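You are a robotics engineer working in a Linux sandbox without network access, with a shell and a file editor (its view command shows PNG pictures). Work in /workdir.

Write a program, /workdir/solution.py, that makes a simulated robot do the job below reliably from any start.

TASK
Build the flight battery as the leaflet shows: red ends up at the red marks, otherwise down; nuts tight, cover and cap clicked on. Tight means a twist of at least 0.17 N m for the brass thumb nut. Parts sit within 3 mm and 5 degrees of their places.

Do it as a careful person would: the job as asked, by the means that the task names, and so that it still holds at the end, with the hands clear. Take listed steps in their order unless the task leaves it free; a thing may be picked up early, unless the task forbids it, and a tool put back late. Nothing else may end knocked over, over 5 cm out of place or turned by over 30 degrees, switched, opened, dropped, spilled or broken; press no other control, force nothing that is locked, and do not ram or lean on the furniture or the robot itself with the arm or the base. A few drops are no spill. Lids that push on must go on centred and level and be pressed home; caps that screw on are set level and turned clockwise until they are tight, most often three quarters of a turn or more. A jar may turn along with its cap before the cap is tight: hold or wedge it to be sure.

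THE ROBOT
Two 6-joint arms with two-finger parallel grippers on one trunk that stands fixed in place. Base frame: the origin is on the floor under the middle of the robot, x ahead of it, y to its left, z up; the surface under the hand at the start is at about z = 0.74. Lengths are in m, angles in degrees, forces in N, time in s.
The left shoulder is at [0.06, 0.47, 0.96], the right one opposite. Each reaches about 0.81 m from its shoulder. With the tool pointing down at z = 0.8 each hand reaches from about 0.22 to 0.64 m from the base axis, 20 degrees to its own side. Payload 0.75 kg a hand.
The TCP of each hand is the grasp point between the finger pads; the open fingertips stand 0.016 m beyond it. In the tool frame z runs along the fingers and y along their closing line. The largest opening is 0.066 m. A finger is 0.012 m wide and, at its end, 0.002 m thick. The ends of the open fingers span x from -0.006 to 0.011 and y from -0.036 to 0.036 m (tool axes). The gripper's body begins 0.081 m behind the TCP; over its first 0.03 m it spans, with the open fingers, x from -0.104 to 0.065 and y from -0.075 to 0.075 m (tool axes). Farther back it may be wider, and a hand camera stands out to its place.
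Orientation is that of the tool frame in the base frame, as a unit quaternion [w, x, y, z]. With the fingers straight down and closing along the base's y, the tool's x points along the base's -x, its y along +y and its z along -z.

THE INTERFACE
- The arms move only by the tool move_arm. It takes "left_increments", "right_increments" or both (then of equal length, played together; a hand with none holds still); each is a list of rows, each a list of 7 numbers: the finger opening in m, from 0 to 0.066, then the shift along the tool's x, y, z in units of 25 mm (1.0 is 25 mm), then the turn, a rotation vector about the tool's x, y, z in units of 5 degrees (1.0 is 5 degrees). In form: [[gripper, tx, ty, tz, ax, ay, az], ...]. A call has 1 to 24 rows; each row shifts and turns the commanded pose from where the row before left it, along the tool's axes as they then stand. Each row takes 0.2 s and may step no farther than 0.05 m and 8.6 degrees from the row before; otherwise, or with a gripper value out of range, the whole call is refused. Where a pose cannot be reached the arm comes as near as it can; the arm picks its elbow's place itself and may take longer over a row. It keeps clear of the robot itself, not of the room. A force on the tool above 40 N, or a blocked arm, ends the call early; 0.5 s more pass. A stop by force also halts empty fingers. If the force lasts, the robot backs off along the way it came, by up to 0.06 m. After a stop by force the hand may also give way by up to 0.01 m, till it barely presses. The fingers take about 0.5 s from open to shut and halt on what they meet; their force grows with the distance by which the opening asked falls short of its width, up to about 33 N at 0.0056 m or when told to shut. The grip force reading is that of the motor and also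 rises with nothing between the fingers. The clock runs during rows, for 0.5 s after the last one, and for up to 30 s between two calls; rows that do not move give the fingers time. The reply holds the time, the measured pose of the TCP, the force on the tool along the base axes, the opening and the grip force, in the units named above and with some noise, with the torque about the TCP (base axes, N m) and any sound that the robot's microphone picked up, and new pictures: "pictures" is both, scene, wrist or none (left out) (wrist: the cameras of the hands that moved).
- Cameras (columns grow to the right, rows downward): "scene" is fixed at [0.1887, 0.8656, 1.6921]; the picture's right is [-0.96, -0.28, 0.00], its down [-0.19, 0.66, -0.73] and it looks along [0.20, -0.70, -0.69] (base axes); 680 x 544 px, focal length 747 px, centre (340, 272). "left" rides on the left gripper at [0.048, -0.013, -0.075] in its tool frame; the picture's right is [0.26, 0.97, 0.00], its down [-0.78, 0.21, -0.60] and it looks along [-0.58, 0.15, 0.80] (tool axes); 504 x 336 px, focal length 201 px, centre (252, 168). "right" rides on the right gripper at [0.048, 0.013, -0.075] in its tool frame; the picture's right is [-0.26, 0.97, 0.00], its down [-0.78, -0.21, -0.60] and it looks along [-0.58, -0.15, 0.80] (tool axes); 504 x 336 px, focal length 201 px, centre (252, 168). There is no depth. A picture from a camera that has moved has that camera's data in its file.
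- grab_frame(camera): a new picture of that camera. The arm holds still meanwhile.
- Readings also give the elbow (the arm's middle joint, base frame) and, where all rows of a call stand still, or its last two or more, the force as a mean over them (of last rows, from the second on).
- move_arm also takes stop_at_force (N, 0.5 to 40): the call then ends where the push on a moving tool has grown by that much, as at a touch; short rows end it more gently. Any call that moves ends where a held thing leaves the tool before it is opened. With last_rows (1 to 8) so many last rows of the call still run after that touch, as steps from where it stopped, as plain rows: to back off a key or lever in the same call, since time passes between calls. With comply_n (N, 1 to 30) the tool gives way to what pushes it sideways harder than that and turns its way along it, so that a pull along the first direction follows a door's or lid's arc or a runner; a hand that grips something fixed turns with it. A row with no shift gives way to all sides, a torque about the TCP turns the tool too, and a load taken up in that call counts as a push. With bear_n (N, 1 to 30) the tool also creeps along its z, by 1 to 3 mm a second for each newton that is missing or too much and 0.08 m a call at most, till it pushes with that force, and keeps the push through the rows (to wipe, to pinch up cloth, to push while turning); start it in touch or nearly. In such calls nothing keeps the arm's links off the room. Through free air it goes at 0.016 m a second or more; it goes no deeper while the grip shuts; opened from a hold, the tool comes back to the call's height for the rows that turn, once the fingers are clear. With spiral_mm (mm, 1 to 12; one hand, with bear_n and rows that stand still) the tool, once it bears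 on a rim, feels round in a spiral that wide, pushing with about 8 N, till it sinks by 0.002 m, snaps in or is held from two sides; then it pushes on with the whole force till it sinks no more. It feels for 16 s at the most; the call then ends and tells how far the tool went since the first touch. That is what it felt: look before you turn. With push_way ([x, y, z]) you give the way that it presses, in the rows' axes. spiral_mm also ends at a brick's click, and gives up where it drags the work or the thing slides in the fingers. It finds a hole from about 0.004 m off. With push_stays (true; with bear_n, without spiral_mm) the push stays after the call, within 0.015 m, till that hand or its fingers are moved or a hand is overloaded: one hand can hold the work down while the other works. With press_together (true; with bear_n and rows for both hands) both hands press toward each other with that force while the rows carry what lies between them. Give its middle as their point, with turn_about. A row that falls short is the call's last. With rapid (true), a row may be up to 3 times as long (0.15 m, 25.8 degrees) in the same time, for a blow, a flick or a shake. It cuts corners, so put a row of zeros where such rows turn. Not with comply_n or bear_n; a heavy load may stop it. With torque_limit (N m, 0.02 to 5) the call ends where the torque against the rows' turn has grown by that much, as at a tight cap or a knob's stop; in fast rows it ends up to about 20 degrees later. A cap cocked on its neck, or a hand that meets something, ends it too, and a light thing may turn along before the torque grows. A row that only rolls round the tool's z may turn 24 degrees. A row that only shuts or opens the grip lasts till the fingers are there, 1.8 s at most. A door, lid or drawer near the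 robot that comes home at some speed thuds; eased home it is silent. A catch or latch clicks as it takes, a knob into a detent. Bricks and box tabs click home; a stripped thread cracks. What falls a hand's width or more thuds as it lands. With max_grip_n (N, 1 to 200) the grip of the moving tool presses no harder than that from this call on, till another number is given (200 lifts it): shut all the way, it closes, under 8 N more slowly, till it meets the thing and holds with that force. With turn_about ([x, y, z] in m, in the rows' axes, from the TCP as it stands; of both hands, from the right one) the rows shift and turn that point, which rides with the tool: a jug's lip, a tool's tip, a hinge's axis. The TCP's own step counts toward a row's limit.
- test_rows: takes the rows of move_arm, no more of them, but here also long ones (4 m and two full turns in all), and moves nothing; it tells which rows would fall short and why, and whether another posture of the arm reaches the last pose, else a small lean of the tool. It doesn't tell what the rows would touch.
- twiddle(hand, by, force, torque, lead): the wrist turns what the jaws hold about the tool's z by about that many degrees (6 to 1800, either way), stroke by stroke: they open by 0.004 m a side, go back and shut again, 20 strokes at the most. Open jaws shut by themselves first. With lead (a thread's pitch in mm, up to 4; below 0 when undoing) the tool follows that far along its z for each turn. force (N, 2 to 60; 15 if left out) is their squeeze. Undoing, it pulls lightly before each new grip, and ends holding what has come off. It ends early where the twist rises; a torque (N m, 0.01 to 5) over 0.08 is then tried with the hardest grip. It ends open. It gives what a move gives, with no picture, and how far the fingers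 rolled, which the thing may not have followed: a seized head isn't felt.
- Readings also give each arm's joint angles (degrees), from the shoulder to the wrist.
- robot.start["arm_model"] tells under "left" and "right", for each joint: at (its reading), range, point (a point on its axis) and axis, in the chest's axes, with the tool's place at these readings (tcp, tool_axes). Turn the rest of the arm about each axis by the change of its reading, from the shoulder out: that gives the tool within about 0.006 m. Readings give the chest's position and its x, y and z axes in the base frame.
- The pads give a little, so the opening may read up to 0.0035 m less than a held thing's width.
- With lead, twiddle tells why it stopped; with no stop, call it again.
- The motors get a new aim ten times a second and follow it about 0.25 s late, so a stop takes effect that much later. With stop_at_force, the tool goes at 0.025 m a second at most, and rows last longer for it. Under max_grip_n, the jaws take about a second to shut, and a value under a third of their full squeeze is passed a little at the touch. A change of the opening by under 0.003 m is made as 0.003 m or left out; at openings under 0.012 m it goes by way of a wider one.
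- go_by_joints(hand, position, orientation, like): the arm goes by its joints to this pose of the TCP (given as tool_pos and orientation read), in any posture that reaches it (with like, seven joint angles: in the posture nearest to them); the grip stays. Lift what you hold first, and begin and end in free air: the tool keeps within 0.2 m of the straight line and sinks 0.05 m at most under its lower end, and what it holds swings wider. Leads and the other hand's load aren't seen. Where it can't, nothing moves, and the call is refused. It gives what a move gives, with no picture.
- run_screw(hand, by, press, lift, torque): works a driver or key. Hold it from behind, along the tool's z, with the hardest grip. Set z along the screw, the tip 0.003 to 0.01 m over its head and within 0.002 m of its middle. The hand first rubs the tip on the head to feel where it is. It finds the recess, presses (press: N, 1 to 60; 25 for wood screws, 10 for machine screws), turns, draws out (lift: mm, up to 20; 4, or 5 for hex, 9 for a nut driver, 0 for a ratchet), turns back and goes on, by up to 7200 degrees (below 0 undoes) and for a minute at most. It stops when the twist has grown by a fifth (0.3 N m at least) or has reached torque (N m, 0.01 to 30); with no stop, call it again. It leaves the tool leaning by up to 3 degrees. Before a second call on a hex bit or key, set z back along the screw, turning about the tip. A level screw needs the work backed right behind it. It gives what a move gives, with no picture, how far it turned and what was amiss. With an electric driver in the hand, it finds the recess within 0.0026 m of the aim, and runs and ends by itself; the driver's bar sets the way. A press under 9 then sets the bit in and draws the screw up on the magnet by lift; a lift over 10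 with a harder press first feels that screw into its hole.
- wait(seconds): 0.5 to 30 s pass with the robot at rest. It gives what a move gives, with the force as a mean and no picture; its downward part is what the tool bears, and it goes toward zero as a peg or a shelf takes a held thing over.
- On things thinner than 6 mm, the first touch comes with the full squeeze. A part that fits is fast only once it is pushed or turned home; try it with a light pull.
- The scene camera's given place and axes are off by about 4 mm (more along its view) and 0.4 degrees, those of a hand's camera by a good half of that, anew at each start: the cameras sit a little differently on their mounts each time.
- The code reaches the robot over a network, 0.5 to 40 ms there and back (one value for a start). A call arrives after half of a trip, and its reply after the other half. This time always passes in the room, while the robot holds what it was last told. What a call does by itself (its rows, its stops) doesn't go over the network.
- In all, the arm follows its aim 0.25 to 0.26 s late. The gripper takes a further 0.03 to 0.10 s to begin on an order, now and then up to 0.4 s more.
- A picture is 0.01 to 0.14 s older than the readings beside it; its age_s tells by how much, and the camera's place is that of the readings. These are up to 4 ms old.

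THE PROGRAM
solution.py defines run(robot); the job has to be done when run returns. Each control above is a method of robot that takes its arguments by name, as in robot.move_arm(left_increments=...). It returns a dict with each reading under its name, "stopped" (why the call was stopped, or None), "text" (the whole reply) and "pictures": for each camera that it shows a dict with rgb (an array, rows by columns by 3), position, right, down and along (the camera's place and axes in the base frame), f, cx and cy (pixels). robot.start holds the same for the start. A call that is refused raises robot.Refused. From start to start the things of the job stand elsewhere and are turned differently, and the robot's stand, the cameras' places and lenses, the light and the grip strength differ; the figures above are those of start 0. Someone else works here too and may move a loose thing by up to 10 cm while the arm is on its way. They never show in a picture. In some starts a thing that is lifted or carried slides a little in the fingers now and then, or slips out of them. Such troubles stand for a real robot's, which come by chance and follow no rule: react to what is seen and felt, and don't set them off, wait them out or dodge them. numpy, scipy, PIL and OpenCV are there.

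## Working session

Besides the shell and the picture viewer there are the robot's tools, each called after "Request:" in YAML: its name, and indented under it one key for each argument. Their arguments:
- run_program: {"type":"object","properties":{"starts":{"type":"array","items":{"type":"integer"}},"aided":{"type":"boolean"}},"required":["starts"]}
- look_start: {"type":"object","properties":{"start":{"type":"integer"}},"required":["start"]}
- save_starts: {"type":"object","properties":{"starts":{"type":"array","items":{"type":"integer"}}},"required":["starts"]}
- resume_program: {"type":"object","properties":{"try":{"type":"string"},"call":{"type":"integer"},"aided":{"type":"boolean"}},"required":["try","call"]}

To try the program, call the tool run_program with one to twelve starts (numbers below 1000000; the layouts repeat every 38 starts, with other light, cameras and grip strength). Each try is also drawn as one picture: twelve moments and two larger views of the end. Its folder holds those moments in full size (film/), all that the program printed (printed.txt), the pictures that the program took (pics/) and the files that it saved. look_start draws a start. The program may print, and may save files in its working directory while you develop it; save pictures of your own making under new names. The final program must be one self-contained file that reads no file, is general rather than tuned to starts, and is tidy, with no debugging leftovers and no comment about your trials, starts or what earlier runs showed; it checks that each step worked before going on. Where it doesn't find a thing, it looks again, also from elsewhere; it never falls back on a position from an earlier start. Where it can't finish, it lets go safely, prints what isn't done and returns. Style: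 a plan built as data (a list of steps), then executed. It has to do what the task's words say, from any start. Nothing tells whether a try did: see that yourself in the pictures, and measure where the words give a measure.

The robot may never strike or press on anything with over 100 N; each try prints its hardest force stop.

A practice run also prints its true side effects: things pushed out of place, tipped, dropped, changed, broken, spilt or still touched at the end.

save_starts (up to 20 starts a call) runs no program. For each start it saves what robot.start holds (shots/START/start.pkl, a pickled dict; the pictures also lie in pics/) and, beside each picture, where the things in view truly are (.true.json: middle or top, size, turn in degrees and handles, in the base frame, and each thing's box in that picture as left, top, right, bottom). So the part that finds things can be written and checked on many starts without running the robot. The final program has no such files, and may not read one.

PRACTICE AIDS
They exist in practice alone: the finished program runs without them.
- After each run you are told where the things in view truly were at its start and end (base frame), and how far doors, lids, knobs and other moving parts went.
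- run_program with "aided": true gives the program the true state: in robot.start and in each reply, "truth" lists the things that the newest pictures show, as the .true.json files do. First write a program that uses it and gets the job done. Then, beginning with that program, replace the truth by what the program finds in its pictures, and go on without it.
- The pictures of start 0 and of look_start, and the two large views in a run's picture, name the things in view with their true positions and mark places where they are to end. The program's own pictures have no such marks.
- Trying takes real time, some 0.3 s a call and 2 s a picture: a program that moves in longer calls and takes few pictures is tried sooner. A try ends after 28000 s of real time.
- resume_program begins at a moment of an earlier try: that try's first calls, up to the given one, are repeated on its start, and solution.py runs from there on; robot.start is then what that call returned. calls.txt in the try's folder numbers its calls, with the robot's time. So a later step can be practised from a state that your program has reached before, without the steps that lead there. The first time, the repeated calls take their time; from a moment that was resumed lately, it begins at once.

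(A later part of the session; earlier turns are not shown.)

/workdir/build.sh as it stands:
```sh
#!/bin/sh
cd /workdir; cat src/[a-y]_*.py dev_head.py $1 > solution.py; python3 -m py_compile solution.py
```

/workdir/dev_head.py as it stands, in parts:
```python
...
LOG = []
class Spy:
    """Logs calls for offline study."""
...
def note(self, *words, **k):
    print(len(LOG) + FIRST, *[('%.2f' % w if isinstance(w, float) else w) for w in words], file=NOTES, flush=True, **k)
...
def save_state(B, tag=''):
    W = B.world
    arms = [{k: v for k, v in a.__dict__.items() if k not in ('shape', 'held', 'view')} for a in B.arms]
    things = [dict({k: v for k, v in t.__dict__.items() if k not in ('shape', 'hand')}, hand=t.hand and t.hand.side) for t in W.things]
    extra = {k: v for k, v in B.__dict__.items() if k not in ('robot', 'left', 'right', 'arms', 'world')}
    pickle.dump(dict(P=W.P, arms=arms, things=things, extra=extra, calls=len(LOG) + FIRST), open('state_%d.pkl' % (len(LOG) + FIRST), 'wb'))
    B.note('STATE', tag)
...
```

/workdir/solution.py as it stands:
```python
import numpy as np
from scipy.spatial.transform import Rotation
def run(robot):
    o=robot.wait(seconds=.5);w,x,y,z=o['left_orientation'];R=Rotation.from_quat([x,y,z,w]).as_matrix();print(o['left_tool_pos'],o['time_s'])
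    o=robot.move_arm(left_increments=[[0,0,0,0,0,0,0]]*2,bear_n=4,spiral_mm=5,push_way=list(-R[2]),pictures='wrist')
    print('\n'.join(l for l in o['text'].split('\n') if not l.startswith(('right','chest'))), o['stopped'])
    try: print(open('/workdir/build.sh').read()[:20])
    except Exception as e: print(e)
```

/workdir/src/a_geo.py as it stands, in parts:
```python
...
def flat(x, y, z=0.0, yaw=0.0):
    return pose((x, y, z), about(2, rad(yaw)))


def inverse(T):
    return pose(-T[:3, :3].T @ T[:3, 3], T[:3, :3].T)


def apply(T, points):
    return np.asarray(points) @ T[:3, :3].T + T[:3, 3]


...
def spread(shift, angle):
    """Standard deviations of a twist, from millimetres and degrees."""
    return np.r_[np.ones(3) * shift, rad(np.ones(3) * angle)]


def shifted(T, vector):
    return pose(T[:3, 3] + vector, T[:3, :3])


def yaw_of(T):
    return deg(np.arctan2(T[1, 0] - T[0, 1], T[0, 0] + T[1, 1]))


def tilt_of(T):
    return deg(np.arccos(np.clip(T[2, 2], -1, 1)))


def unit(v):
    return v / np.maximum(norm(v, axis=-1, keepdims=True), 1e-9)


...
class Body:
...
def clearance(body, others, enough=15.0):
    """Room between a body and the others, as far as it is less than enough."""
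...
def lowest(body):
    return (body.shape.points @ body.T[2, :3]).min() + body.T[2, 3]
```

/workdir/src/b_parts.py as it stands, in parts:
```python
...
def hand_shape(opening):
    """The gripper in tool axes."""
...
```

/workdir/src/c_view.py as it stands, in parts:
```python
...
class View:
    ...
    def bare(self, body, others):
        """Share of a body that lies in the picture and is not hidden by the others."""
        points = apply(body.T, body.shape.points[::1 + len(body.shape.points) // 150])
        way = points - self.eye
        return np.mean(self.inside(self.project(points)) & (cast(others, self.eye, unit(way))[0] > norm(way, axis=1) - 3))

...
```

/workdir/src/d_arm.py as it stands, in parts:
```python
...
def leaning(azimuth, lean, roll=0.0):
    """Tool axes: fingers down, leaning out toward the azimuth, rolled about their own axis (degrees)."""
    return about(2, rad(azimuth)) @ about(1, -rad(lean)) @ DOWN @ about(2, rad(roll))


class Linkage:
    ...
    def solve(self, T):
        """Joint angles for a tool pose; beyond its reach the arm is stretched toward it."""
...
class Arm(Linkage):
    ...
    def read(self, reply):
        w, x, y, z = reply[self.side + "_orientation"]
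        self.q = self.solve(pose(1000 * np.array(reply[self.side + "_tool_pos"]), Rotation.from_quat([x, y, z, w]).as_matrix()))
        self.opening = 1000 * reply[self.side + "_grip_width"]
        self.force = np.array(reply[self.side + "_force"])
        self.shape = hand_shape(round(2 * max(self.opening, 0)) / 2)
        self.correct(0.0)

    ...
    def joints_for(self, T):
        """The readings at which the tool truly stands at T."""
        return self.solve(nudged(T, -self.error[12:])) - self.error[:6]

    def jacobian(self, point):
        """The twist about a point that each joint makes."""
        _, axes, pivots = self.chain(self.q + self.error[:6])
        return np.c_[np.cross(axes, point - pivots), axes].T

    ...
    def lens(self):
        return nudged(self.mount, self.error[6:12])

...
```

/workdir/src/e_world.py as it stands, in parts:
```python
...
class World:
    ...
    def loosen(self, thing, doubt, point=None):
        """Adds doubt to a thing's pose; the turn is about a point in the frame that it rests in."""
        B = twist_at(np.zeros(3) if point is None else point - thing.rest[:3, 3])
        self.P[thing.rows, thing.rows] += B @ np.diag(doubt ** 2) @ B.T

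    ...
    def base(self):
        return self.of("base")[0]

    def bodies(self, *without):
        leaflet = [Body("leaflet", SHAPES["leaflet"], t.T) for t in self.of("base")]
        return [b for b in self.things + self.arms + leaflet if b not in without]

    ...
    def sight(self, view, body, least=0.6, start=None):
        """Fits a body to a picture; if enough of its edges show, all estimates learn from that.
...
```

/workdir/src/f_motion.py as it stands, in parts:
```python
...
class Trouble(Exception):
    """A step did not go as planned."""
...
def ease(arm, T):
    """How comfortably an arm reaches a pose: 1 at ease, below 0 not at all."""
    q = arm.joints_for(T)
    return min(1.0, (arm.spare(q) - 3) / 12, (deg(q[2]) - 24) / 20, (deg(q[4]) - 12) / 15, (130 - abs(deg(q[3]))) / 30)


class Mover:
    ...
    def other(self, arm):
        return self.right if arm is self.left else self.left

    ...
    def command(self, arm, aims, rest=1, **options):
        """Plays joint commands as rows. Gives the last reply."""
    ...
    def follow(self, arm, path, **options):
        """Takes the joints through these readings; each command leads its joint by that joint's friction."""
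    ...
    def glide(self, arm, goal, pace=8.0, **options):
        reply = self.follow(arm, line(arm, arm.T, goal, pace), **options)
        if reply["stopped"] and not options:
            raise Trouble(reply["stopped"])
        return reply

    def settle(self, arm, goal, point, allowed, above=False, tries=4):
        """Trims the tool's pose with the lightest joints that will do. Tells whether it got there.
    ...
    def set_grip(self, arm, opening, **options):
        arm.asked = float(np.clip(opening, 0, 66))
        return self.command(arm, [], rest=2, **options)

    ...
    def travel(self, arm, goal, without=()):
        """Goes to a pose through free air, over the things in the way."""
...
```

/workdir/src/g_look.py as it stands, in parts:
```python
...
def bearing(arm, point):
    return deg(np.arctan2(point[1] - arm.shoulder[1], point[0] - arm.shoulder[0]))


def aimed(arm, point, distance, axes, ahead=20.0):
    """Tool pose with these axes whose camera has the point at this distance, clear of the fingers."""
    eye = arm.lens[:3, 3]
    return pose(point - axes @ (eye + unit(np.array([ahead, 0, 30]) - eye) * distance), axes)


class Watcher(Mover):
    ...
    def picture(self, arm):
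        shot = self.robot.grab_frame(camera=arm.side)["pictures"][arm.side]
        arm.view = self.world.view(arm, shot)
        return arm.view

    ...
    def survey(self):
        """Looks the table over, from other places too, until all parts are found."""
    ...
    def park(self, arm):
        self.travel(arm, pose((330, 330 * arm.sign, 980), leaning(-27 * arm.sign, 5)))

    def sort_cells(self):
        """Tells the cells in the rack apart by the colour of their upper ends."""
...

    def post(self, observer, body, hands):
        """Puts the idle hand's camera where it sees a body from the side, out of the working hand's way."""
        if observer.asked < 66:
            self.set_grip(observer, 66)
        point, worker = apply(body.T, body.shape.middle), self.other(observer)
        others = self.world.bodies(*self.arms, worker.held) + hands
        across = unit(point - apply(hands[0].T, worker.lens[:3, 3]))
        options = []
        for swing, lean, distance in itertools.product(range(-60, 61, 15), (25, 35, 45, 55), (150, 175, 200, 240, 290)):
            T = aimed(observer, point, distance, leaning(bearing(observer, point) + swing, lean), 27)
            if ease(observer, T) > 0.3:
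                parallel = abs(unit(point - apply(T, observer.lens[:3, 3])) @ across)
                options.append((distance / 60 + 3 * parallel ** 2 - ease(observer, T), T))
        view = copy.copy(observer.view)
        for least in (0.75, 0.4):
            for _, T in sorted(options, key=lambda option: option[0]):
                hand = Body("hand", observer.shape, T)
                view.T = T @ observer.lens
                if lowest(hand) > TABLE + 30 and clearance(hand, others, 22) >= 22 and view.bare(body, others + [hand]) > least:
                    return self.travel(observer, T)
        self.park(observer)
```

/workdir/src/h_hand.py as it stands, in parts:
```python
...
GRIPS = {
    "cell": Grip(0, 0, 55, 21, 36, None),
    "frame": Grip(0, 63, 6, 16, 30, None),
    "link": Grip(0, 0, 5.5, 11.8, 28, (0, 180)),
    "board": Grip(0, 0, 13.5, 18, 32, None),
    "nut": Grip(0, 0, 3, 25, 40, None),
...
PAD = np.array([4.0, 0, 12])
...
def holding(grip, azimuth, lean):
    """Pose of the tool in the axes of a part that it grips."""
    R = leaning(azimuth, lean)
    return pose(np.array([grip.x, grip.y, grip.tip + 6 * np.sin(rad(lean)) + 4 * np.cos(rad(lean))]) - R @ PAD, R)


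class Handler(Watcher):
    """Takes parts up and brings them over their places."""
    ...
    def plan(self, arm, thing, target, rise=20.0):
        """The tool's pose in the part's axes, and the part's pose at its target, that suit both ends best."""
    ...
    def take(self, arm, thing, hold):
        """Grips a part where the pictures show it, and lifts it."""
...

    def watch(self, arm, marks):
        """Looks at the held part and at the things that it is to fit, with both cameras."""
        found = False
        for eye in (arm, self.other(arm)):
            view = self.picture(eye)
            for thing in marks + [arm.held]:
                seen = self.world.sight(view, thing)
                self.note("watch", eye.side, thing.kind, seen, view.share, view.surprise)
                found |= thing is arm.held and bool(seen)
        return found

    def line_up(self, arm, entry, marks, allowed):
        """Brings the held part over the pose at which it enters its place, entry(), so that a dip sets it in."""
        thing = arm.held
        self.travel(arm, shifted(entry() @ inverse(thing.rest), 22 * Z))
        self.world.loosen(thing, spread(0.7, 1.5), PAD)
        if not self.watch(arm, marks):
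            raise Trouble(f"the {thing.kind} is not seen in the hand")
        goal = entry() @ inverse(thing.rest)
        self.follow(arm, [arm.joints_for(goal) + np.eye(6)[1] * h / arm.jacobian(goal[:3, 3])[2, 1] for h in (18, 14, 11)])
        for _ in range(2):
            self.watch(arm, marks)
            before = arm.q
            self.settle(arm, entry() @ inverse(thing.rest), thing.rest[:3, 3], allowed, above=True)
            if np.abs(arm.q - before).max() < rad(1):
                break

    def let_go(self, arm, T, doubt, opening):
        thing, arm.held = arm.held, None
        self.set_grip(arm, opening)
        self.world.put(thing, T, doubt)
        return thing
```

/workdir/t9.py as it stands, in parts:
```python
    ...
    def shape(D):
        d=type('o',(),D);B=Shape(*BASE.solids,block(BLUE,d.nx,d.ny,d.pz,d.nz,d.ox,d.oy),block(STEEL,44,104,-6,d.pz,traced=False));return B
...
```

```bash
cd /workdir && python3 - <<'E'
s=open('src/g_look.py').read()
s=s[:s.index("    def post(")]+'''    def post(self, observer, body, hands):
        """Puts the idle hand's camera where it sees a body from the side, out of the working hand's way.

        The first of the hands is the working one as it holds that body; the others are further poses of it.
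        """
        if observer.asked < 66:
            self.set_grip(observer, 66)
        point, worker = apply(body.T, body.shape.middle), self.other(observer)
        others = self.world.bodies(*self.arms, worker.held)
        across = unit(point - apply(hands[0].T, worker.lens[:3, 3]))
        options = []
        for swing, lean, ahead, distance in itertools.product(range(-60, 61, 20), range(15, 66, 10), (27, -15, -45),
                                                              (160, 190, 220, 260, 310)):
            T = aimed(observer, point, distance, leaning(bearing(observer, point) + swing, lean), ahead)
            ray = unit(point - apply(T, observer.lens[:3, 3]))
            if ease(observer, T) > 0.3 and -0.75 < ray[2] < -0.2:
                options.append((distance / 60 + 3 * (ray @ across) ** 2 - ease(observer, T) - ahead / 100, T))
        view = copy.copy(observer.view)
        for least in (0.6, 0.3):
            for _, T in sorted(options, key=lambda option: option[0]):
                hand = Body("hand", observer.shape, T)
                view.T = T @ observer.lens
                if (lowest(hand) > TABLE + 35 and clearance(hand, hands + others, 24) >= 24
                        and view.bare(body, others + [hand, hands[0]]) > least):
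                    self.note("post", T[:3, 3], view.eye, view.bare(body, others + [hand, hands[0]]))
                    return self.travel(observer, T)
        self.park(observer)
'''
open('src/g_look.py','w').write(s)

s=open('src/h_hand.py').read()
a=s.index("    def watch(");b=s.index("    def let_go(")
s=s[:a]+'''    def watch(self, arm, marks):
        """Looks at the held part and at the things that it is to fit, with both cameras."""
        found = False
        for view in [self.picture(eye) for eye in (arm, self.other(arm))]:
            for thing in marks + [arm.held]:
                seen = self.world.sight(view, thing)
                self.note("watch", view.arm.side, thing.kind, seen, view.share, view.surprise, end="; ")
                found |= thing is arm.held and bool(seen)
        self.note("")
        return found

    def line_up(self, arm, entry, marks, allowed):
        """Brings the held part just over the pose at which it enters its place, entry()."""
        thing = arm.held
        self.travel(arm, shifted(entry() @ inverse(thing.rest), 24 * Z))
        self.world.loosen(thing, spread(0.7, 1.5), PAD)
        if not self.watch(arm, marks):
            raise Trouble(f"the {thing.kind} is not seen in the hand")
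        goal = entry() @ inverse(thing.rest)
        self.follow(arm, [arm.joints_for(goal) + np.eye(6)[1] * h / arm.jacobian(goal[:3, 3])[2, 1] for h in (18, 14, 11)])
        self.watch(arm, marks)
        self.settle(arm, entry() @ inverse(thing.rest), thing.rest[:3, 3], allowed, above=True)

    def stir(self, arm, point, middle, radius, turns=2.0):
        """Takes a point of the tool round a level spiral with the wrist joints alone, and then to its middle."""
        here = apply(arm.T, point)
        J = arm.jacobian(here)[[0, 1, 5], 3:]
        angles = np.linspace(0, 2 * np.pi * turns, int(7 * turns) + 1)[1:]
        path = np.c_[np.cos(angles), np.sin(angles), 0 * angles] * (radius * np.minimum(1, 0.3 + angles / angles[-1]))[:, None]
        changes = np.linalg.solve(J, (np.vstack([path, 0 * Z]) + (middle - here) * (1, 1, 0)).T).T
        return self.command(arm, [arm.aim + np.r_[0, 0, 0, change] for change in changes])

'''+s[b:]
open('src/h_hand.py','w').write(s)
open('ex.py','w').write('''
def cell_step(B, x, y):
    arm, W = B.left, B.world
    kind = "cell, red up" if (x, y) in MARKED else "cell, red down"
    cell = min((c for c in W.of(kind) if not c.placed), key=lambda c: norm(c.T[:2, 3] - arm.shoulder[:2]))
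    hold, target = B.plan(arm, cell, W.base.T @ flat(x, y, BLOCK_TOP - 9), 35)
    yaw = yaw_of(inverse(W.base.T) @ target)
    entry = lambda: W.base.T @ flat(x, y, BLOCK_TOP, yaw)
    off = lambda: apply(inverse(W.base.T @ flat(x, y, BLOCK_TOP)), cell.T[:3, 3])
    B.take(arm, cell, hold)
    B.glide(arm, shifted(arm.T, 30 * Z), 6)
    B.line_up(arm, entry, [W.base], spread((0.8, 0.8, 1), (2, 2, 10)))
    B.note('before dip', off(), tilt_of(cell.T), deg(arm.q)); save_state(B, 'hover')
    B.dip(arm, off()[2] + 5)
    B.note('after dip', off(), tilt_of(cell.T), arm.force)
    for k in range(6):
        if off()[2] < -2.5: break
        B.stir(arm, cell.rest[:3, 3], entry()[:3, 3], 1.5 + .4 * k)
        B.note('stirred', off(), tilt_of(cell.T), deg(arm.q - arm.aim))
        if k % 2:
            B.watch(arm, [W.base]); B.note('after look', off(), tilt_of(cell.T))
            B.dip(arm, off()[2] + 5 + k)
    else: raise Trouble('not in')
    B.glide(arm, shifted(entry() @ inverse(cell.rest), -9 * Z), 3)
    B.note('deep', off(), tilt_of(cell.T))
    B.let_go(arm, W.base.T @ flat(x, y, 3.7), spread((.4, .4, 1), 1), 29)
    cell.placed = True
    B.glide(arm, shifted(arm.T, 30 * Z), 6)
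    for eye in B.arms:
        v = B.picture(eye); W.sight(v, W.base); B.note('seated', W.sight(v, cell), v.share, apply(inverse(W.base.T), cell.T[:3, 3]), tilt_of(cell.T), W.base.T[:3,3])
    W.loosen(W.base, spread((.3,.3,.02),(.02,.02,.15)))
    save_state(B, 'cell')

def run(robot):
    global BENCH, SHOW
    BENCH = B = Handler(Spy(robot))
    t=time.process_time()
    try:
        SHOW = False
        B.survey(); B.sort_cells(); W = B.world
        SHOW = True
        hands = [Body('hand', hand_shape(30), W.base.T @ flat(x, y, z) @ holding(GRIPS['cell'], -45, 35)) for x, y in [(0,0)] + HOLES[:2] + HOLES[-2:] for z in (45, 25, 60)]
        B.post(B.right, Body('cell', SHAPES['cell'], W.base.T @ flat(0, 0, 45)), hands)
        for x, y in HOLES: cell_step(B, x, y)
    except Trouble as e: print('TROUBLE', e)
    finally: pickle.dump((robot.start,LOG), open('log.pkl','wb'))
    print(len(LOG), time.process_time()-t)
''')
E
./build.sh ex.py
```

```text
(no output)
```

Request:
run_program:
  starts: [0]

```text
start 0: the program ran to its end; ended at 351 s after 240 calls; force stops 0; side effects: pack cell7 is still touched; picture: runs/017_start0/film.png
truly, at the start (base frame, m): round cell middle [0.47, 0.285, 0.781], turned 112.0 degrees; round cell middle [0.517, 0.304, 0.781], turned 112.0 degrees; round cell middle [0.489, 0.239, 0.781], turned 112.0 degrees; round cell middle [0.536, 0.257, 0.781], turned 112.0 degrees; round cell middle [0.508, 0.192, 0.781], turned 112.0 degrees; round cell middle [0.554, 0.211, 0.781], turned 112.0 degrees; round cell middle [0.527, 0.146, 0.781], turned 112.0 degrees; round cell middle [0.573, 0.165, 0.781], turned 112.0 degrees; link frame middle [0.654, 0.259, 0.748], turned -97.0 degrees; copper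 link middle [0.441, -0.114, 0.746], turned -103.0 degrees; copper link middle [0.456, -0.213, 0.746], turned -78.0 degrees; copper link middle [0.357, -0.18, 0.746], turned -128.0 degrees; copper link middle [0.404, -0.354, 0.746], turned -99.0 degrees; balance board middle [0.557, -0.256, 0.756], turned -85.0 degrees; brass thumb nut middle [0.487, -0.383, 0.747], turned -71.0 degrees; brass thumb nut middle [0.612, -0.416, 0.747], turned -109.0 degrees
truly, at the end (base frame, m): round cell middle [0.588, -0.068, 0.786], turned 147.0 degrees; round cell middle [0.563, -0.042, 0.786], turned -174.0 degrees; round cell middle [0.564, -0.068, 0.786], turned 148.0 degrees; round cell middle [0.588, -0.018, 0.786], turned -173.0 degrees; round cell middle [0.588, -0.044, 0.786], turned 42.0 degrees; round cell middle [0.563, -0.019, 0.786], turned 163.0 degrees; round cell middle [0.527, 0.146, 0.781], turned 112.0 degrees; round cell middle [0.591, 0.007, 0.817], turned 149.0 degrees; link frame middle [0.654, 0.259, 0.748], turned -97.0 degrees; copper link middle [0.456, -0.213, 0.746], turned -78.0 degrees; copper link middle [0.357, -0.18, 0.746], turned -128.0 degrees; copper link middle [0.404, -0.354, 0.746], turned -99.0 degrees; balance board middle [0.557, -0.256, 0.756], turned -85.0 degrees; brass thumb nut middle [0.487, -0.383, 0.747], turned -71.0 degrees; brass thumb nut middle [0.612, -0.416, 0.747], turned -109.0 degrees; battery cover middle [0.659, -0.237, 0.78], turned -89.0 degrees
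TROUBLE not in
240 14.369193082
```

```bash
cd /workdir; grep -v -e plan -e watch -e "cell, red" -e STATE -e seen -e shut $(ls -d runs/*_start0 | tail -1)/notes.txt | cut -c1-130 | head -120
```

```text
41 post [ 544.54 -147.7   894.23] [ 517.44 -231.08  885.14] 0.82
47 settle 0 -15.66 47 [ 3.86 -0.44 -0.   -0.41 -1.55  0.04]
48 settle 1 -14.34 48 [ 0.35 -0.78  0.   -0.58  0.17 -0.07]
49 settle 0 0.51 49 [-1.53 -1.12  0.51 -0.22  0.76 -0.07]
50 settle 1 -0.55 50 [-1.64 -0.96 -0.55 -0.14  0.62  0.2 ]
51 settle 2 -0.51 51 [ 0.43 -0.08 -0.51  0.14 -0.38  0.39]
52 at grip True 0.87 [-0.26 -0.14  0.53 -0.    0.01 -0.01]
61 settle 0 -10.51 61 [-0.36  0.59  0.    0.02  0.16  0.19]
61 before dip [ 2.03 -2.24 10.51] 0.98 [-45.76  60.96  44.83  -7.53  17.19  14.4 ]
62 after dip [-0.02  0.81 -5.26] 0.26 [ 1.6 -2.6  1.5]
63 deep [-0.3  -0.41 -7.94] 0.31
66 seated True 0.95 [ 12.75 -37.43   4.01] 0.64 [578.21 -27.65 747.5 ]
67 seated True 0.98 [ 13.1  -37.75   3.56] 0.39 [577.99 -27.44 747.53]
73 settle 0 -15.29 73 [ 1.63 -1.25  0.   -0.73 -0.97  0.01]
74 settle 1 -15.07 74 [ 0.43 -0.59  0.   -0.38  0.    0.37]
75 settle 0 0.87 75 [-0.71 -1.13  0.87 -0.43  0.72 -0.04]
76 settle 1 0.84 76 [-0.28 -1.    0.84 -0.3   0.41 -0.15]
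77 at grip True 0.89 [ 0.1   0.84 -1.01  0.01 -0.01  0.  ]
86 settle 0 -9.02 86 [-0.02 -1.05  0.    0.14  0.3   0.14]
87 settle 1 -8.91 87 [-0.47 -0.17  0.    0.23  0.38  0.03]
87 before dip [ 1.88 -1.32  8.91] 1.17 [-47.76  57.76  48.6    0.36  22.01   5.44]
88 after dip [ 0.94  0.41 -1.6 ] 0.53 [-10.   11.5   0.8]
89 stirred [ 0.73  1.33 -2.93] 0.02 [-0.14  0.79  0.86  0.66  0.36 -0.73]
90 deep [ 0.83  0.22 -6.99] 0.23
93 seated True 0.88 [-12.53 -37.4    3.76] 0.40 [578.03 -27.68 747.49]
94 seated True 0.95 [-12.05 -37.74   3.04] 0.08 [577.82 -27.52 747.53]
99 settle 0 -15.18 99 [ 2.84 -0.73  0.   -0.61 -0.67  0.1 ]
100 settle 1 -14.63 100 [ 1.26 -0.56  0.   -0.3   0.17 -0.2 ]
101 settle 2 -15.05 101 [ 0.05  0.43  0.   -0.1   0.6  -0.15]
102 settle 0 0.33 102 [0.87 2.25 0.33 0.86 0.19 0.06]
103 settle 1 1.14 103 [ 0.08 -0.02  1.14  0.4   0.77  0.03]
104 at grip True 0.88 [ 0.06 -0.07 -1.13 -0.01 -0.01 -0.  ]
112 settle 0 -10.88 112 [1.37 0.84 0.   0.15 0.55 0.23]
113 settle 1 -9.66 113 [-0.14  0.49  0.    0.64  0.49 -0.51]
113 before dip [ 1.67 -2.09  9.66] 1.59 [-47.6   58.18  48.3   23.75  22.46 -24.61]
114 after dip [-0.48  0.51 -2.85] 0.46 [-12.1  14.2   1.8]
115 deep [-0.12 -0.33 -8.68] 0.39
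118 seated True 0.98 [ 12.31 -12.51   3.57] 0.72 [577.99 -27.56 747.49]
119 seated None None [ 12.31 -12.51   3.57] 0.72 [577.99 -27.56 747.49]
125 settle 0 -14.73 125 [ 2.85 -1.3   0.   -0.36 -0.96 -0.18]
126 settle 1 -13.06 126 [ 0.6  -0.05  0.    0.12  0.17  0.09]
127 settle 0 -0.75 127 [-1.93 -0.5  -0.75 -0.41  1.11  0.07]
128 settle 1 0.72 128 [-0.6  -0.06  0.72 -0.31  0.81  0.27]
129 at grip True 0.90 [ 0.41 -0.08 -1.06  0.01 -0.01 -0.  ]
138 settle 0 -11.08 138 [-1.28  1.05  0.    0.21  0.35  0.18]
139 settle 1 -8.91 139 [-1.06 -0.33  0.   -0.01  0.23  0.1 ]
140 settle 2 -7.86 140 [ 0.14 -1.14  0.   -0.22 -0.04  0.03]
141 settle 3 -7.65 141 [-0.21 -1.46  0.   -0.33  0.07  0.13]
142 settle 4 -8.48 142 [-1.21 -0.51  0.   -0.09  0.3   0.06]
142 before dip [ 2.63 -0.92  8.48] 0.92 [-46.18  55.99  49.14  -0.09  29.     8.01]
143 after dip [ 0.63 -0.83 -2.94] 0.43 [ 0.2 -1.3  2.3]
144 deep [ 1.09 -0.65 -5.88] 0.61
147 seated True 0.99 [-12.36 -12.37   3.78] 0.57 [578.07 -27.72 747.44]
148 seated True 0.96 [-12.23 -12.45   3.3 ] 0.39 [578.03 -27.71 747.46]
154 settle 0 -14.90 154 [ 3.96 -1.33  0.   -0.79 -1.27 -0.11]
155 settle 1 -15.62 155 [-0.01 -0.25  0.   -0.31  0.13 -0.08]
156 settle 0 0.65 156 [-1.   -0.8   0.65 -0.52  0.65  0.13]
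157 at grip True 0.91 [ 0.74  0.56 -0.57  0.01 -0.01 -0.  ]
166 settle 0 -13.33 166 [ 0.23  1.89  0.    0.28 -0.02  0.1 ]
167 settle 1 -7.70 167 [ 1.56 -0.05  0.   -0.08 -0.32 -0.35]
168 settle 2 -9.41 168 [ 0.3   1.07  0.    0.12  0.06 -0.25]
169 settle 3 -9.63 169 [ 0.27  1.58  0.    0.22  0.08 -0.17]
170 settle 4 -9.39 170 [-0.57 -1.12  0.   -0.3   0.31 -0.35]
170 before dip [ 2.04 -0.55  9.39] 0.89 [-50.29  55.18  56.92  61.52  25.46 -66.28]
171 after dip [ 0.42  1.41 -0.11] 0.77 [-6.5  9.4  6.6]
172 stirred [-1.92 -0.91 -6.03] 0.12 [ 0.07  0.92  0.56  0.45 -0.03 -0.72]
173 deep [-0.48 -1.26 -9.88] 0.24
176 seated True 0.96 [12.71 12.64  3.5 ] 0.23 [577.88 -28.14 747.39]
177 seated True 0.79 [12.79 12.64  3.41] 0.25 [577.84 -28.15 747.4 ]
183 settle 0 -18.11 183 [ 1.19 -1.09  0.   -0.89 -0.79 -0.16]
184 settle 0 -0.77 184 [-1.44  0.02 -0.77 -0.31  0.94 -0.18]
185 settle 1 2.48 185 [ 1.6  -0.28  2.48 -0.3   0.05 -0.04]
186 settle 2 3.00 186 [ 2.01 -1.08  3.   -0.5  -0.27  0.01]
187 settle 3 -0.25 187 [-0.33 -0.33 -0.25 -0.45 -0.1   0.07]
188 at grip True 0.86 [ 0.3   0.1   0.35  0.    0.   -0.  ]
196 settle 0 -11.47 196 [-0.97  1.42  0.    0.34  0.42 -0.42]
197 settle 1 -5.80 197 [ 1.08 -0.49  0.    0.18 -0.32 -0.84]
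198 settle 2 -7.12 198 [-1.38  0.43  0.    0.37  0.21 -0.79]
199 settle 3 -6.01 199 [ 0.02 -0.46 -0.   -0.09  0.19 -0.18]
199 before dip [ 1.05 -0.56  6.01] 0.63 [-44.71  54.2   50.32  -0.51  34.88   8.95]
200 after dip [-0.75  0.56 -3.27] 0.04 [-4.3  3.2  2.4]
201 deep [ 0.83 -0.21 -8.47] 0.37
204 seated True 0.98 [-12.61  12.48   3.59] 0.54 [577.99 -28.07 747.38]
205 seated True 0.73 [-12.53  12.43   3.32] 0.41 [577.96 -28.05 747.39]
210 settle 0 -15.33 210 [ 0.77 -1.29  0.   -1.   -0.73 -0.21]
211 settle 1 -15.44 211 [ 0.59  0.23  0.   -0.49 -0.24  0.02]
212 settle 0 2.26 212 [ 0.26 -1.2   2.26 -0.69  0.38  0.24]
213 settle 1 0.48 213 [-0.77  0.55  0.48  0.13  0.02 -0.46]
214 at grip True 0.90 [ 0.7  -0.91 -0.89  0.    0.    0.01]
222 settle 0 -13.38 222 [-0.81  1.12  0.   -0.11  0.81  0.19]
223 settle 1 -8.15 223 [ 1.65 -0.82  0.   -0.25 -0.07 -0.49]
224 settle 2 -9.75 224 [-0.41 -0.03  0.    0.32  0.07 -1.23]
224 before dip [ 2.2  -1.46  9.75] 1.03 [-41.18  51.49  58.19  -6.68  23.83  15.85]
225 after dip [ 2.28 -0.89  0.54] 0.80 [-8.7  7.5  3.5]
226 stirred [2.3  0.21 0.21] 0.52 [-0.38  0.48  0.67  0.89 -0.67 -0.62]
227 stirred [1.64 0.97 0.29] 0.75 [-0.17  0.48  0.5   0.52 -0.55 -0.26]
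229 after look [1.63 1.04 0.12] 0.57
231 stirred [1.07 0.5  0.09] 1.01 [-0.11  0.25  0.52  0.6  -0.76 -0.29]
232 stirred [ 0.73 -0.15  0.16] 1.24 [-0.06  0.32  0.37  0.43 -0.75  0.02]
234 after look [ 0.77 -0.13  0.12] 1.21
236 stirred [ 1.19 -0.35  0.11] 1.27 [-0.06  0.21  0.1   0.69 -0.76 -0.3 ]
237 stirred [ 0.75 -0.21  0.01] 1.31 [-0.07  0.19  0.12  0.74 -0.96 -0.25]
239 after look [ 0.68 -0.11  0.02] 1.30
```

```bash
cd /workdir && ls && wc -l src/* *.py lib/*.py && cat build.sh && cat src/a_geo.py src/b_parts.py
```

```text
__pycache__
build.sh
dev_head.py
ex.py
lib
pics
runs
shots
solution.py
src
start0
t.py
t1.py
t10.py
t11.py
t12.py
t2.py
t3.py
t4.py
t5.py
t6.py
t7.py
t8.py
t9.py
tools_m.py
v
   227 src/a_geo.py
    87 src/b_parts.py
   240 src/c_view.py
   114 src/d_arm.py
   159 src/e_world.py
   179 src/f_motion.py
   128 src/g_look.py
   137 src/h_hand.py
    57 dev_head.py
    47 ex.py
  1375 solution.py
     8 t.py
    34 t1.py
    21 t10.py
    37 t11.py
    14 t12.py
    47 t2.py
    44 t3.py
    16 t4.py
    14 t5.py
    23 t6.py
    17 t7.py
    28 t8.py
    10 t9.py
     9 tools_m.py
    23 lib/arm0.py
    13 lib/cal0.py
    20 lib/dev.py
    18 lib/devutil.py
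    36 lib/dims.py
    36 lib/kin.py
    22 lib/lag.py
    12 lib/replay.py
  3252 total
#!/bin/sh
cd /workdir; cat src/[a-y]_*.py dev_head.py $1 > solution.py; python3 -m py_compile solution.py
import collections
import contextlib
import copy
import functools
import itertools

import cv2
import numpy as np
from scipy.spatial import ConvexHull
from scipy.spatial.transform import Rotation

rad, deg, norm = np.radians, np.degrees, np.linalg.norm
X, Y, Z = np.eye(3)
TABLE = 740.0


# ---------------------------------------------------------------- poses (mm)

def turn(vector):
    return Rotation.from_rotvec(vector).as_matrix()


def turn_of(matrix):
    return Rotation.from_matrix(matrix).as_rotvec()


def about(axis, angle):
    """Rotation about coordinate axis 0, 1 or 2 by an angle in radians."""
    c, s = np.cos(angle), np.sin(angle)
    i, j = (axis + 1) % 3, (axis + 2) % 3
    R = np.eye(3)
    R[i, i], R[i, j], R[j, i], R[j, j] = c, -s, s, c
    return R


def pose(position=(0, 0, 0), rotation=np.eye(3)):
    T = np.eye(4)
    T[:3, :3], T[:3, 3] = rotation, position
    return T


def flat(x, y, z=0.0, yaw=0.0):
    return pose((x, y, z), about(2, rad(yaw)))


def inverse(T):
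    return pose(-T[:3, :3].T @ T[:3, 3], T[:3, :3].T)


def apply(T, points):
    return np.asarray(points) @ T[:3, :3].T + T[:3, 3]


def nudged(T, twist):
    """T shifted by twist[:3] and turned about its own origin by twist[3:]."""
    return pose(T[:3, 3] + twist[:3], turn(twist[3:]) @ T[:3, :3])


def twist_between(A, B):
    return np.r_[B[:3, 3] - A[:3, 3], turn_of(B[:3, :3] @ A[:3, :3].T)]


def twist_at(point, axes=np.eye(3)):
    """Matrix that turns a twist about a point, given in these axes, into one about the origin."""
    return np.block([[axes, np.cross(np.eye(3), point) @ axes], [np.zeros((3, 3)), axes]])


def spread(shift, angle):
    """Standard deviations of a twist, from millimetres and degrees."""
    return np.r_[np.ones(3) * shift, rad(np.ones(3) * angle)]


def shifted(T, vector):
    return pose(T[:3, 3] + vector, T[:3, :3])


def yaw_of(T):
    return deg(np.arctan2(T[1, 0] - T[0, 1], T[0, 0] + T[1, 1]))


def tilt_of(T):
    return deg(np.arccos(np.clip(T[2, 2], -1, 1)))


def unit(v):
    return v / np.maximum(norm(v, axis=-1, keepdims=True), 1e-9)


def wrapped(angle, period=360.0):
    return (angle + period / 2) % period - period / 2


# -------------------------------------------------------------------- solids

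def line_samples(a, b, step=1.0):
    n = max(1, int(norm(b - a) / step))
    t = (np.arange(n) + 0.5)[:, None] / n
    return np.c_[a + t * (b - a), np.tile(unit(b - a), (n, 1))]


def ring_samples(x, y, z, r, step=1.0):
    a = np.linspace(0, 2 * np.pi, max(12, int(2 * np.pi * r / step)), endpoint=False)
    c, s, o = np.cos(a), np.sin(a), np.zeros_like(a)
    return np.c_[x + r * c, y + r * s, o + z, -s, c, o]


def thinned(points, step=3.0):
    return points[np.unique(np.floor(points / step), axis=0, return_index=True)[1]]


def through_tubes(eye, rays, tubes):
    """Where each ray enters and leaves each upright tube (x, y, r)."""
    off = eye[:2] - tubes[:, :2]
    a = np.maximum((rays[:, :2] ** 2).sum(1), 1e-12)[:, None]
    b = rays[:, :2] @ off.T
    disc = b * b - a * ((off ** 2).sum(1) - tubes[:, 2] ** 2)
    root = np.sqrt(np.maximum(disc, 0))
    return np.where(disc > 0, (-b - root) / a, np.inf), np.where(disc > 0, (-b + root) / a, -np.inf)


class Solid:
    """A convex block or an upright rod, with upright holes through it."""

    def __init__(self, colour, planes, edges, span, tube=None, holes=(), traced=True, corners=None):
        self.colour, self.planes, self.span, self.traced = colour, np.array(planes, float), span, traced
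        self.tube = None if tube is None else np.array([tube], float)
        self.holes = np.array(holes, float).reshape(-1, 3)
        rims = [ring_samples(x, y, z, r) for x, y, r in self.holes for z in span]
        self.edges = np.vstack(edges + rims)
        self.corners = thinned(self.edges[:, :3] if corners is None else corners)

    def outline(self, eye):
        """Points and tangents of all edges, with a rod's two limbs as seen from the eye."""
        if self.tube is None:
            return self.edges
        x, y, r = self.tube[0]
        far = np.hypot(eye[0] - x, eye[1] - y)
        if far <= r:
            return self.edges
        angles = np.arctan2(eye[1] - y, eye[0] - x) + np.array([1, -1]) * np.arccos(r / far)
        limbs = [line_samples(*(np.array([x + r * np.cos(a), y + r * np.sin(a), z]) for z in self.span))
                 for a in angles]
        return np.vstack([self.edges] + limbs)

    def hit(self, eye, rays):
        """Distance along each ray to the solid, and whether it ends on the wall of a hole."""
        slope = rays @ self.planes[:, :3].T
        t = -(self.planes[:, :3] @ eye + self.planes[:, 3]) / np.where(slope == 0, 1e-12, slope)
        near = np.where(slope < 0, t, -np.inf).max(1)
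        far = np.where(slope >= 0, t, np.inf).min(1)
        if self.tube is not None:
            t0, t1 = through_tubes(eye, rays, self.tube)
            near, far = np.maximum(near, t0[:, 0]), np.minimum(far, t1[:, 0])
        wall = np.zeros(len(rays), bool)
        if len(self.holes):
            t0, t1 = through_tubes(eye, rays, self.holes)
            inside = (t0 <= near[:, None]) & (near[:, None] < t1)
            wall = inside.any(1)
            near = np.where(wall, np.where(inside, t1, -np.inf).max(1), near)
        return np.where((near < far) & (near > 0), near, np.inf), wall

    def distance(self, points):
        """How far points lie outside the solid's faces (holes left out), negative inside."""
        d = points @ self.planes[:, :3].T + self.planes[:, 3]
        if self.tube is not None:
            d = np.c_[d, norm(points[:, :2] - self.tube[0, :2], axis=1) - self.tube[0, 2]]
        return d.max(1)


def block(colour, half_x, half_y, z0, z1, x=0.0, y=0.0, **more):
    lo, hi = np.array([x - half_x, y - half_y, z0]), np.array([x + half_x, y + half_y, z1])
    planes = np.vstack([np.c_[np.eye(3), -hi], np.c_[-np.eye(3), lo]])
    corners = [np.where(k, hi, lo) for k in itertools.product((0, 1), repeat=3)]
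    edges = [line_samples(a, b) for a, b in itertools.combinations(corners, 2) if (a != b).sum() == 1]
    return Solid(colour, planes, edges, (z0, z1), **more)


def rod(colour, r, z0, z1, x=0.0, y=0.0, bore=0.0, **more):
    edges = [ring_samples(x, y, z, r) for z in (z0, z1)]
    return Solid(colour, [(0, 0, 1, -z1), (0, 0, -1, z0)], edges, (z0, z1), (x, y, r),
                 [(x, y, bore)] if bore else (), **more)


def hull(colour, corners, lines=()):
    corners = np.array(corners, float)
    shell = ConvexHull(corners)
    pairs = lines or {tuple(sorted(p)) for s in shell.simplices for p in itertools.combinations(s, 2)}
    edges = [line_samples(corners[a], corners[b], 1.0 if lines else 6.0) for a, b in pairs]
    return Solid(colour, np.unique(shell.equations.round(6), axis=0), edges,
                 (corners[:, 2].min(), corners[:, 2].max()), traced=bool(lines),
                 corners=np.vstack([line_samples(a, b, 4.0)[:, :3] for a, b in itertools.combinations(corners, 2)]
                                   + [corners]))


class Shape:
    def __init__(self, *solids):
        self.solids = solids
        self.points = np.vstack([s.corners for s in solids])
        self.boxes = np.array([(s.corners.min(0), s.corners.max(0)) for s in solids])
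        self.middle = (self.points.min(0) + self.points.max(0)) / 2
        self.radius = norm(self.points - self.middle, axis=1).max() + 1

    def distance(self, points, enough):
        points = points[((points > self.boxes[:, 0].min(0) - enough) & (points < self.boxes[:, 1].max(0) + enough)).all(1)]
        if not len(points):
            return enough
        near = ((self.boxes[:, 0] < points.max(0) + enough) & (self.boxes[:, 1] > points.min(0) - enough)).all(1)
        return min([enough] + [self.solids[k].distance(points).min() for k in np.flatnonzero(near)])


class Body:
    def __init__(self, kind, shape, T):
        self.kind, self.shape, self.T = kind, shape, T


def clearance(body, others, enough=15.0):
    """Room between a body and the others, as far as it is less than enough."""
    middle = apply(body.T, body.shape.middle)
    for other in others:
        if norm(apply(other.T, other.shape.middle) - middle) < body.shape.radius + other.shape.radius + enough:
            for a, b in ((body, other), (other, body)):
                enough = b.shape.distance(apply(inverse(b.T) @ a.T, a.shape.points), max(enough, 0)) if enough > 0 else enough
    return enough


def lowest(body):
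    return (body.shape.points @ body.T[2, :3]).min() + body.T[2, 3]


# --------------------------------------------------------------------- parts
# Each part has its origin under its middle, x ahead and y to the left as it lies in the pack.

BEIGE = np.array([160.0, 145, 110])
SLATE, STEEL, BLUE, RED = (70, 70, 72), (150, 150, 148), (30, 65, 130), (200, 55, 40)
TEAL, BLACK, GREEN, OLIVE = (55, 140, 110), (42, 41, 39), (30, 90, 45), (85, 105, 82)
ORANGE, COPPER, BRASS, YELLOW = (200, 85, 30), (150, 80, 35), (140, 100, 25), (195, 155, 25)
WHITE = (200, 195, 180)

COLUMNS = (-37.5, -12.5, 12.5, 37.5)
HOLES = [(x, y) for y in COLUMNS for x in (12.5, -12.5)]
MARKED = [(-12.5, 37.5), (-12.5, -12.5), (12.5, 12.5), (12.5, -37.5)]
STUDS = (-63.0, 63.0)
SLOTS = [(x, y) for y in (-75, -25, 25, 75) for x in (-25, 25)]
NEST_FLOOR, BLOCK_TOP, STUD_TOP = 7.8, 34.0, 105.0


def rack_shape(slots):
    return Shape(block(WHITE, 47, 97, 0, 18, traced=False), block(WHITE, 47, 97, 18, 22),
                 *[rod(TEAL, 10.25, 6, 75.5, x, y) for x, y in slots])


SHAPES = {
    "base": Shape(
        block(SLATE, 29, 81, 0, BLOCK_TOP, holes=[(x, y, 11.05) for x, y in HOLES]),
        block(BLACK, 25, 50, 7, 7.8, traced=False),
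        *[rod(COPPER, 7.5, 7, 8, x, y, traced=False) for x, y in HOLES],
        *[block(RED, 2.8, 8, 26.5, BLOCK_TOP + 0.25, np.sign(x) * 26.5, y) for x, y in MARKED],
        *[rod((110, 100, 85), 2.87, 30, 89, 0, y) for y in STUDS],
        *[rod((170, 170, 165), 2.9, 89, STUD_TOP, 0, y, traced=False) for y in STUDS],
        block(BLUE, 35.6, 87.65, -1.45, 7.6), block(STEEL, 44, 104, -NEST_FLOOR, -1.45, traced=False)),
    "rack": rack_shape([]),
    "cell": Shape(rod(TEAL, 10.25, 0.3, 69.7)),
    "cell, red up": Shape(rod(TEAL, 10.25, 0.3, 57.8), rod(RED, 10.3, 57.8, 69), rod(STEEL, 4.5, 60, 70)),
    "cell, red down": Shape(rod(TEAL, 10.25, 12.2, 69.7), rod(RED, 10.3, 1, 12.2),
                            rod(STEEL, 9, 60, 70, traced=False)),
    "frame": Shape(
        block(BLACK, 24.45, 74, 0, 2.9, holes=[(x, y, 5) for x, y in HOLES] + [(0, y, 3.4) for y in STUDS]),
        *[rod(BLACK, 8, 1, 17, 0, y, bore=3.4) for y in STUDS],
        *[block(BLACK, 24.45, 3.25, 1, 7.5, 0, y) for y in (-50, -25, 0, 25, 50)],
        *[block(BLACK, 1.35, 50, 1, 7.5, x, 0) for x in (-23.1, 23.1)]),
    "link": Shape(block(COPPER, 20.5, 8, 0, 2.9), block(ORANGE, 10.9, 5.9, 1, 13)),
    "board": Shape(
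        block(GREEN, 22, 74, 0, 1.5, holes=[(0, y, 3.4) for y in STUDS]),
        *[block((55, 70, 55), 15.7, 5.8, 1, 11, 0, y, traced=False) for y in (-19, 19)],
        *[block(STEEL, 15.7, 5.8, 11, 11.1, 0, y) for y in (-19, 19)],
        *[block((58, 58, 58), 2.9, 4.4, 1, 2.8, x, y) for x in (-12, 0, 12) for y in (-37.6, 37.6)],
        rod(BLACK, 9, 1, 25.5), rod((165, 125, 40), 7.5, 20, 33)),
    "nut": Shape(rod(BRASS, 12.5, 3.5, 14, bore=3.3), rod(BRASS, 8, 0, 4, bore=3.3, traced=False)),
    "cover": Shape(block(OLIVE, 29, 81, 0, 79, holes=[(0, 0, 11.5)]),
                   block((230, 165, 35), 0.2, 70.1, 58, 66.5, -29.1)),
    "cap": Shape(rod(YELLOW, 12.25, 0, 14)),
    "leaflet": Shape(hull(WHITE, [(x, y, z) for y in (-255, 255)
                                  for x, z in ((122, -6), (272, 262), (330, 262), (330, -6))])),
}

WEIGHTS = {"cell": 0.7, "cover": 1.0}

# What a part is found by: its hue (degrees), saturation and brightness (the table has 160), the height
# of that colour over the table, its area (mm2), the gaps that it may have, and the yaws to try.
Look = collections.namedtuple("Look", "hue saturation brightness height area gap yaws")
LOOKS = {
    "base": Look((195, 245), (0.3, 1), (25, 255), 10, (300, 9000), 30, (0,)),
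    "rack": Look((130, 190), (0.25, 1), (40, 255), 42, (2000, 22000), 50, range(-90, 90, 9)),
    "cover": Look((62, 165), (0.08, 0.42), (30, 190), 45, (5000, 40000), 10, range(-42, 43, 7)),
    "board": Look((95, 165), (0.35, 1), (25, 170), 2, (1500, 8000), 16, range(-88, 90, 8)),
    "frame": Look((0, 360), (0, 0.4), (5, 82), 6, (2500, 11000), 4, range(-88, 90, 8)),
    "link": Look((5, 31), (0.55, 1), (60, 255), 6, (200, 1400), 4, range(-90, 90, 12)),
    "nut": Look((33, 58), (0.55, 1), (50, 255), 8, (200, 1400), 4, (0,)),
    "cap": Look((33, 58), (0.55, 1), (50, 255), 8, (200, 1400), 4, (0,)),
}


@functools.lru_cache(maxsize=32)
def hand_shape(opening):
    """The gripper in tool axes."""
    blade = np.array([(10, 0.1, 16.1), (-1.9, 0, 16.3), (7.9, 2.1, 16), (-1.5, 2.1, 16),
                      (20.9, 5.2, -40), (-21.8, 5.55, -40), (19.45, 26.5, -40), (-18, 26, -40)])
    root = np.array([(x, y, z) for y in (5.5, 27)
                     for x, z in ((20.9, -38), (29, -46), (29, -55), (21, -81), (-21, -81), (-25, -52), (-21, -38))])
    fingers = [hull(BLACK, (corners + (0, opening / 2, 0)) * (1, side, 1), lines)
               for side in (1, -1) for corners, lines in ((blade, [(0, 1), (1, 5), (2, 6)]), (root, ()))]
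    bulk = [block(BLACK, 32, 75, -112, -81, traced=False), block(BLACK, 32, 40, -200, -112, traced=False),
            block(BLACK, 36, 26, -165, -90, -68, traced=False), block(BLACK, 16, 30, -112, -77, 49, traced=False)]
    return Shape(*fingers, *bulk)
```

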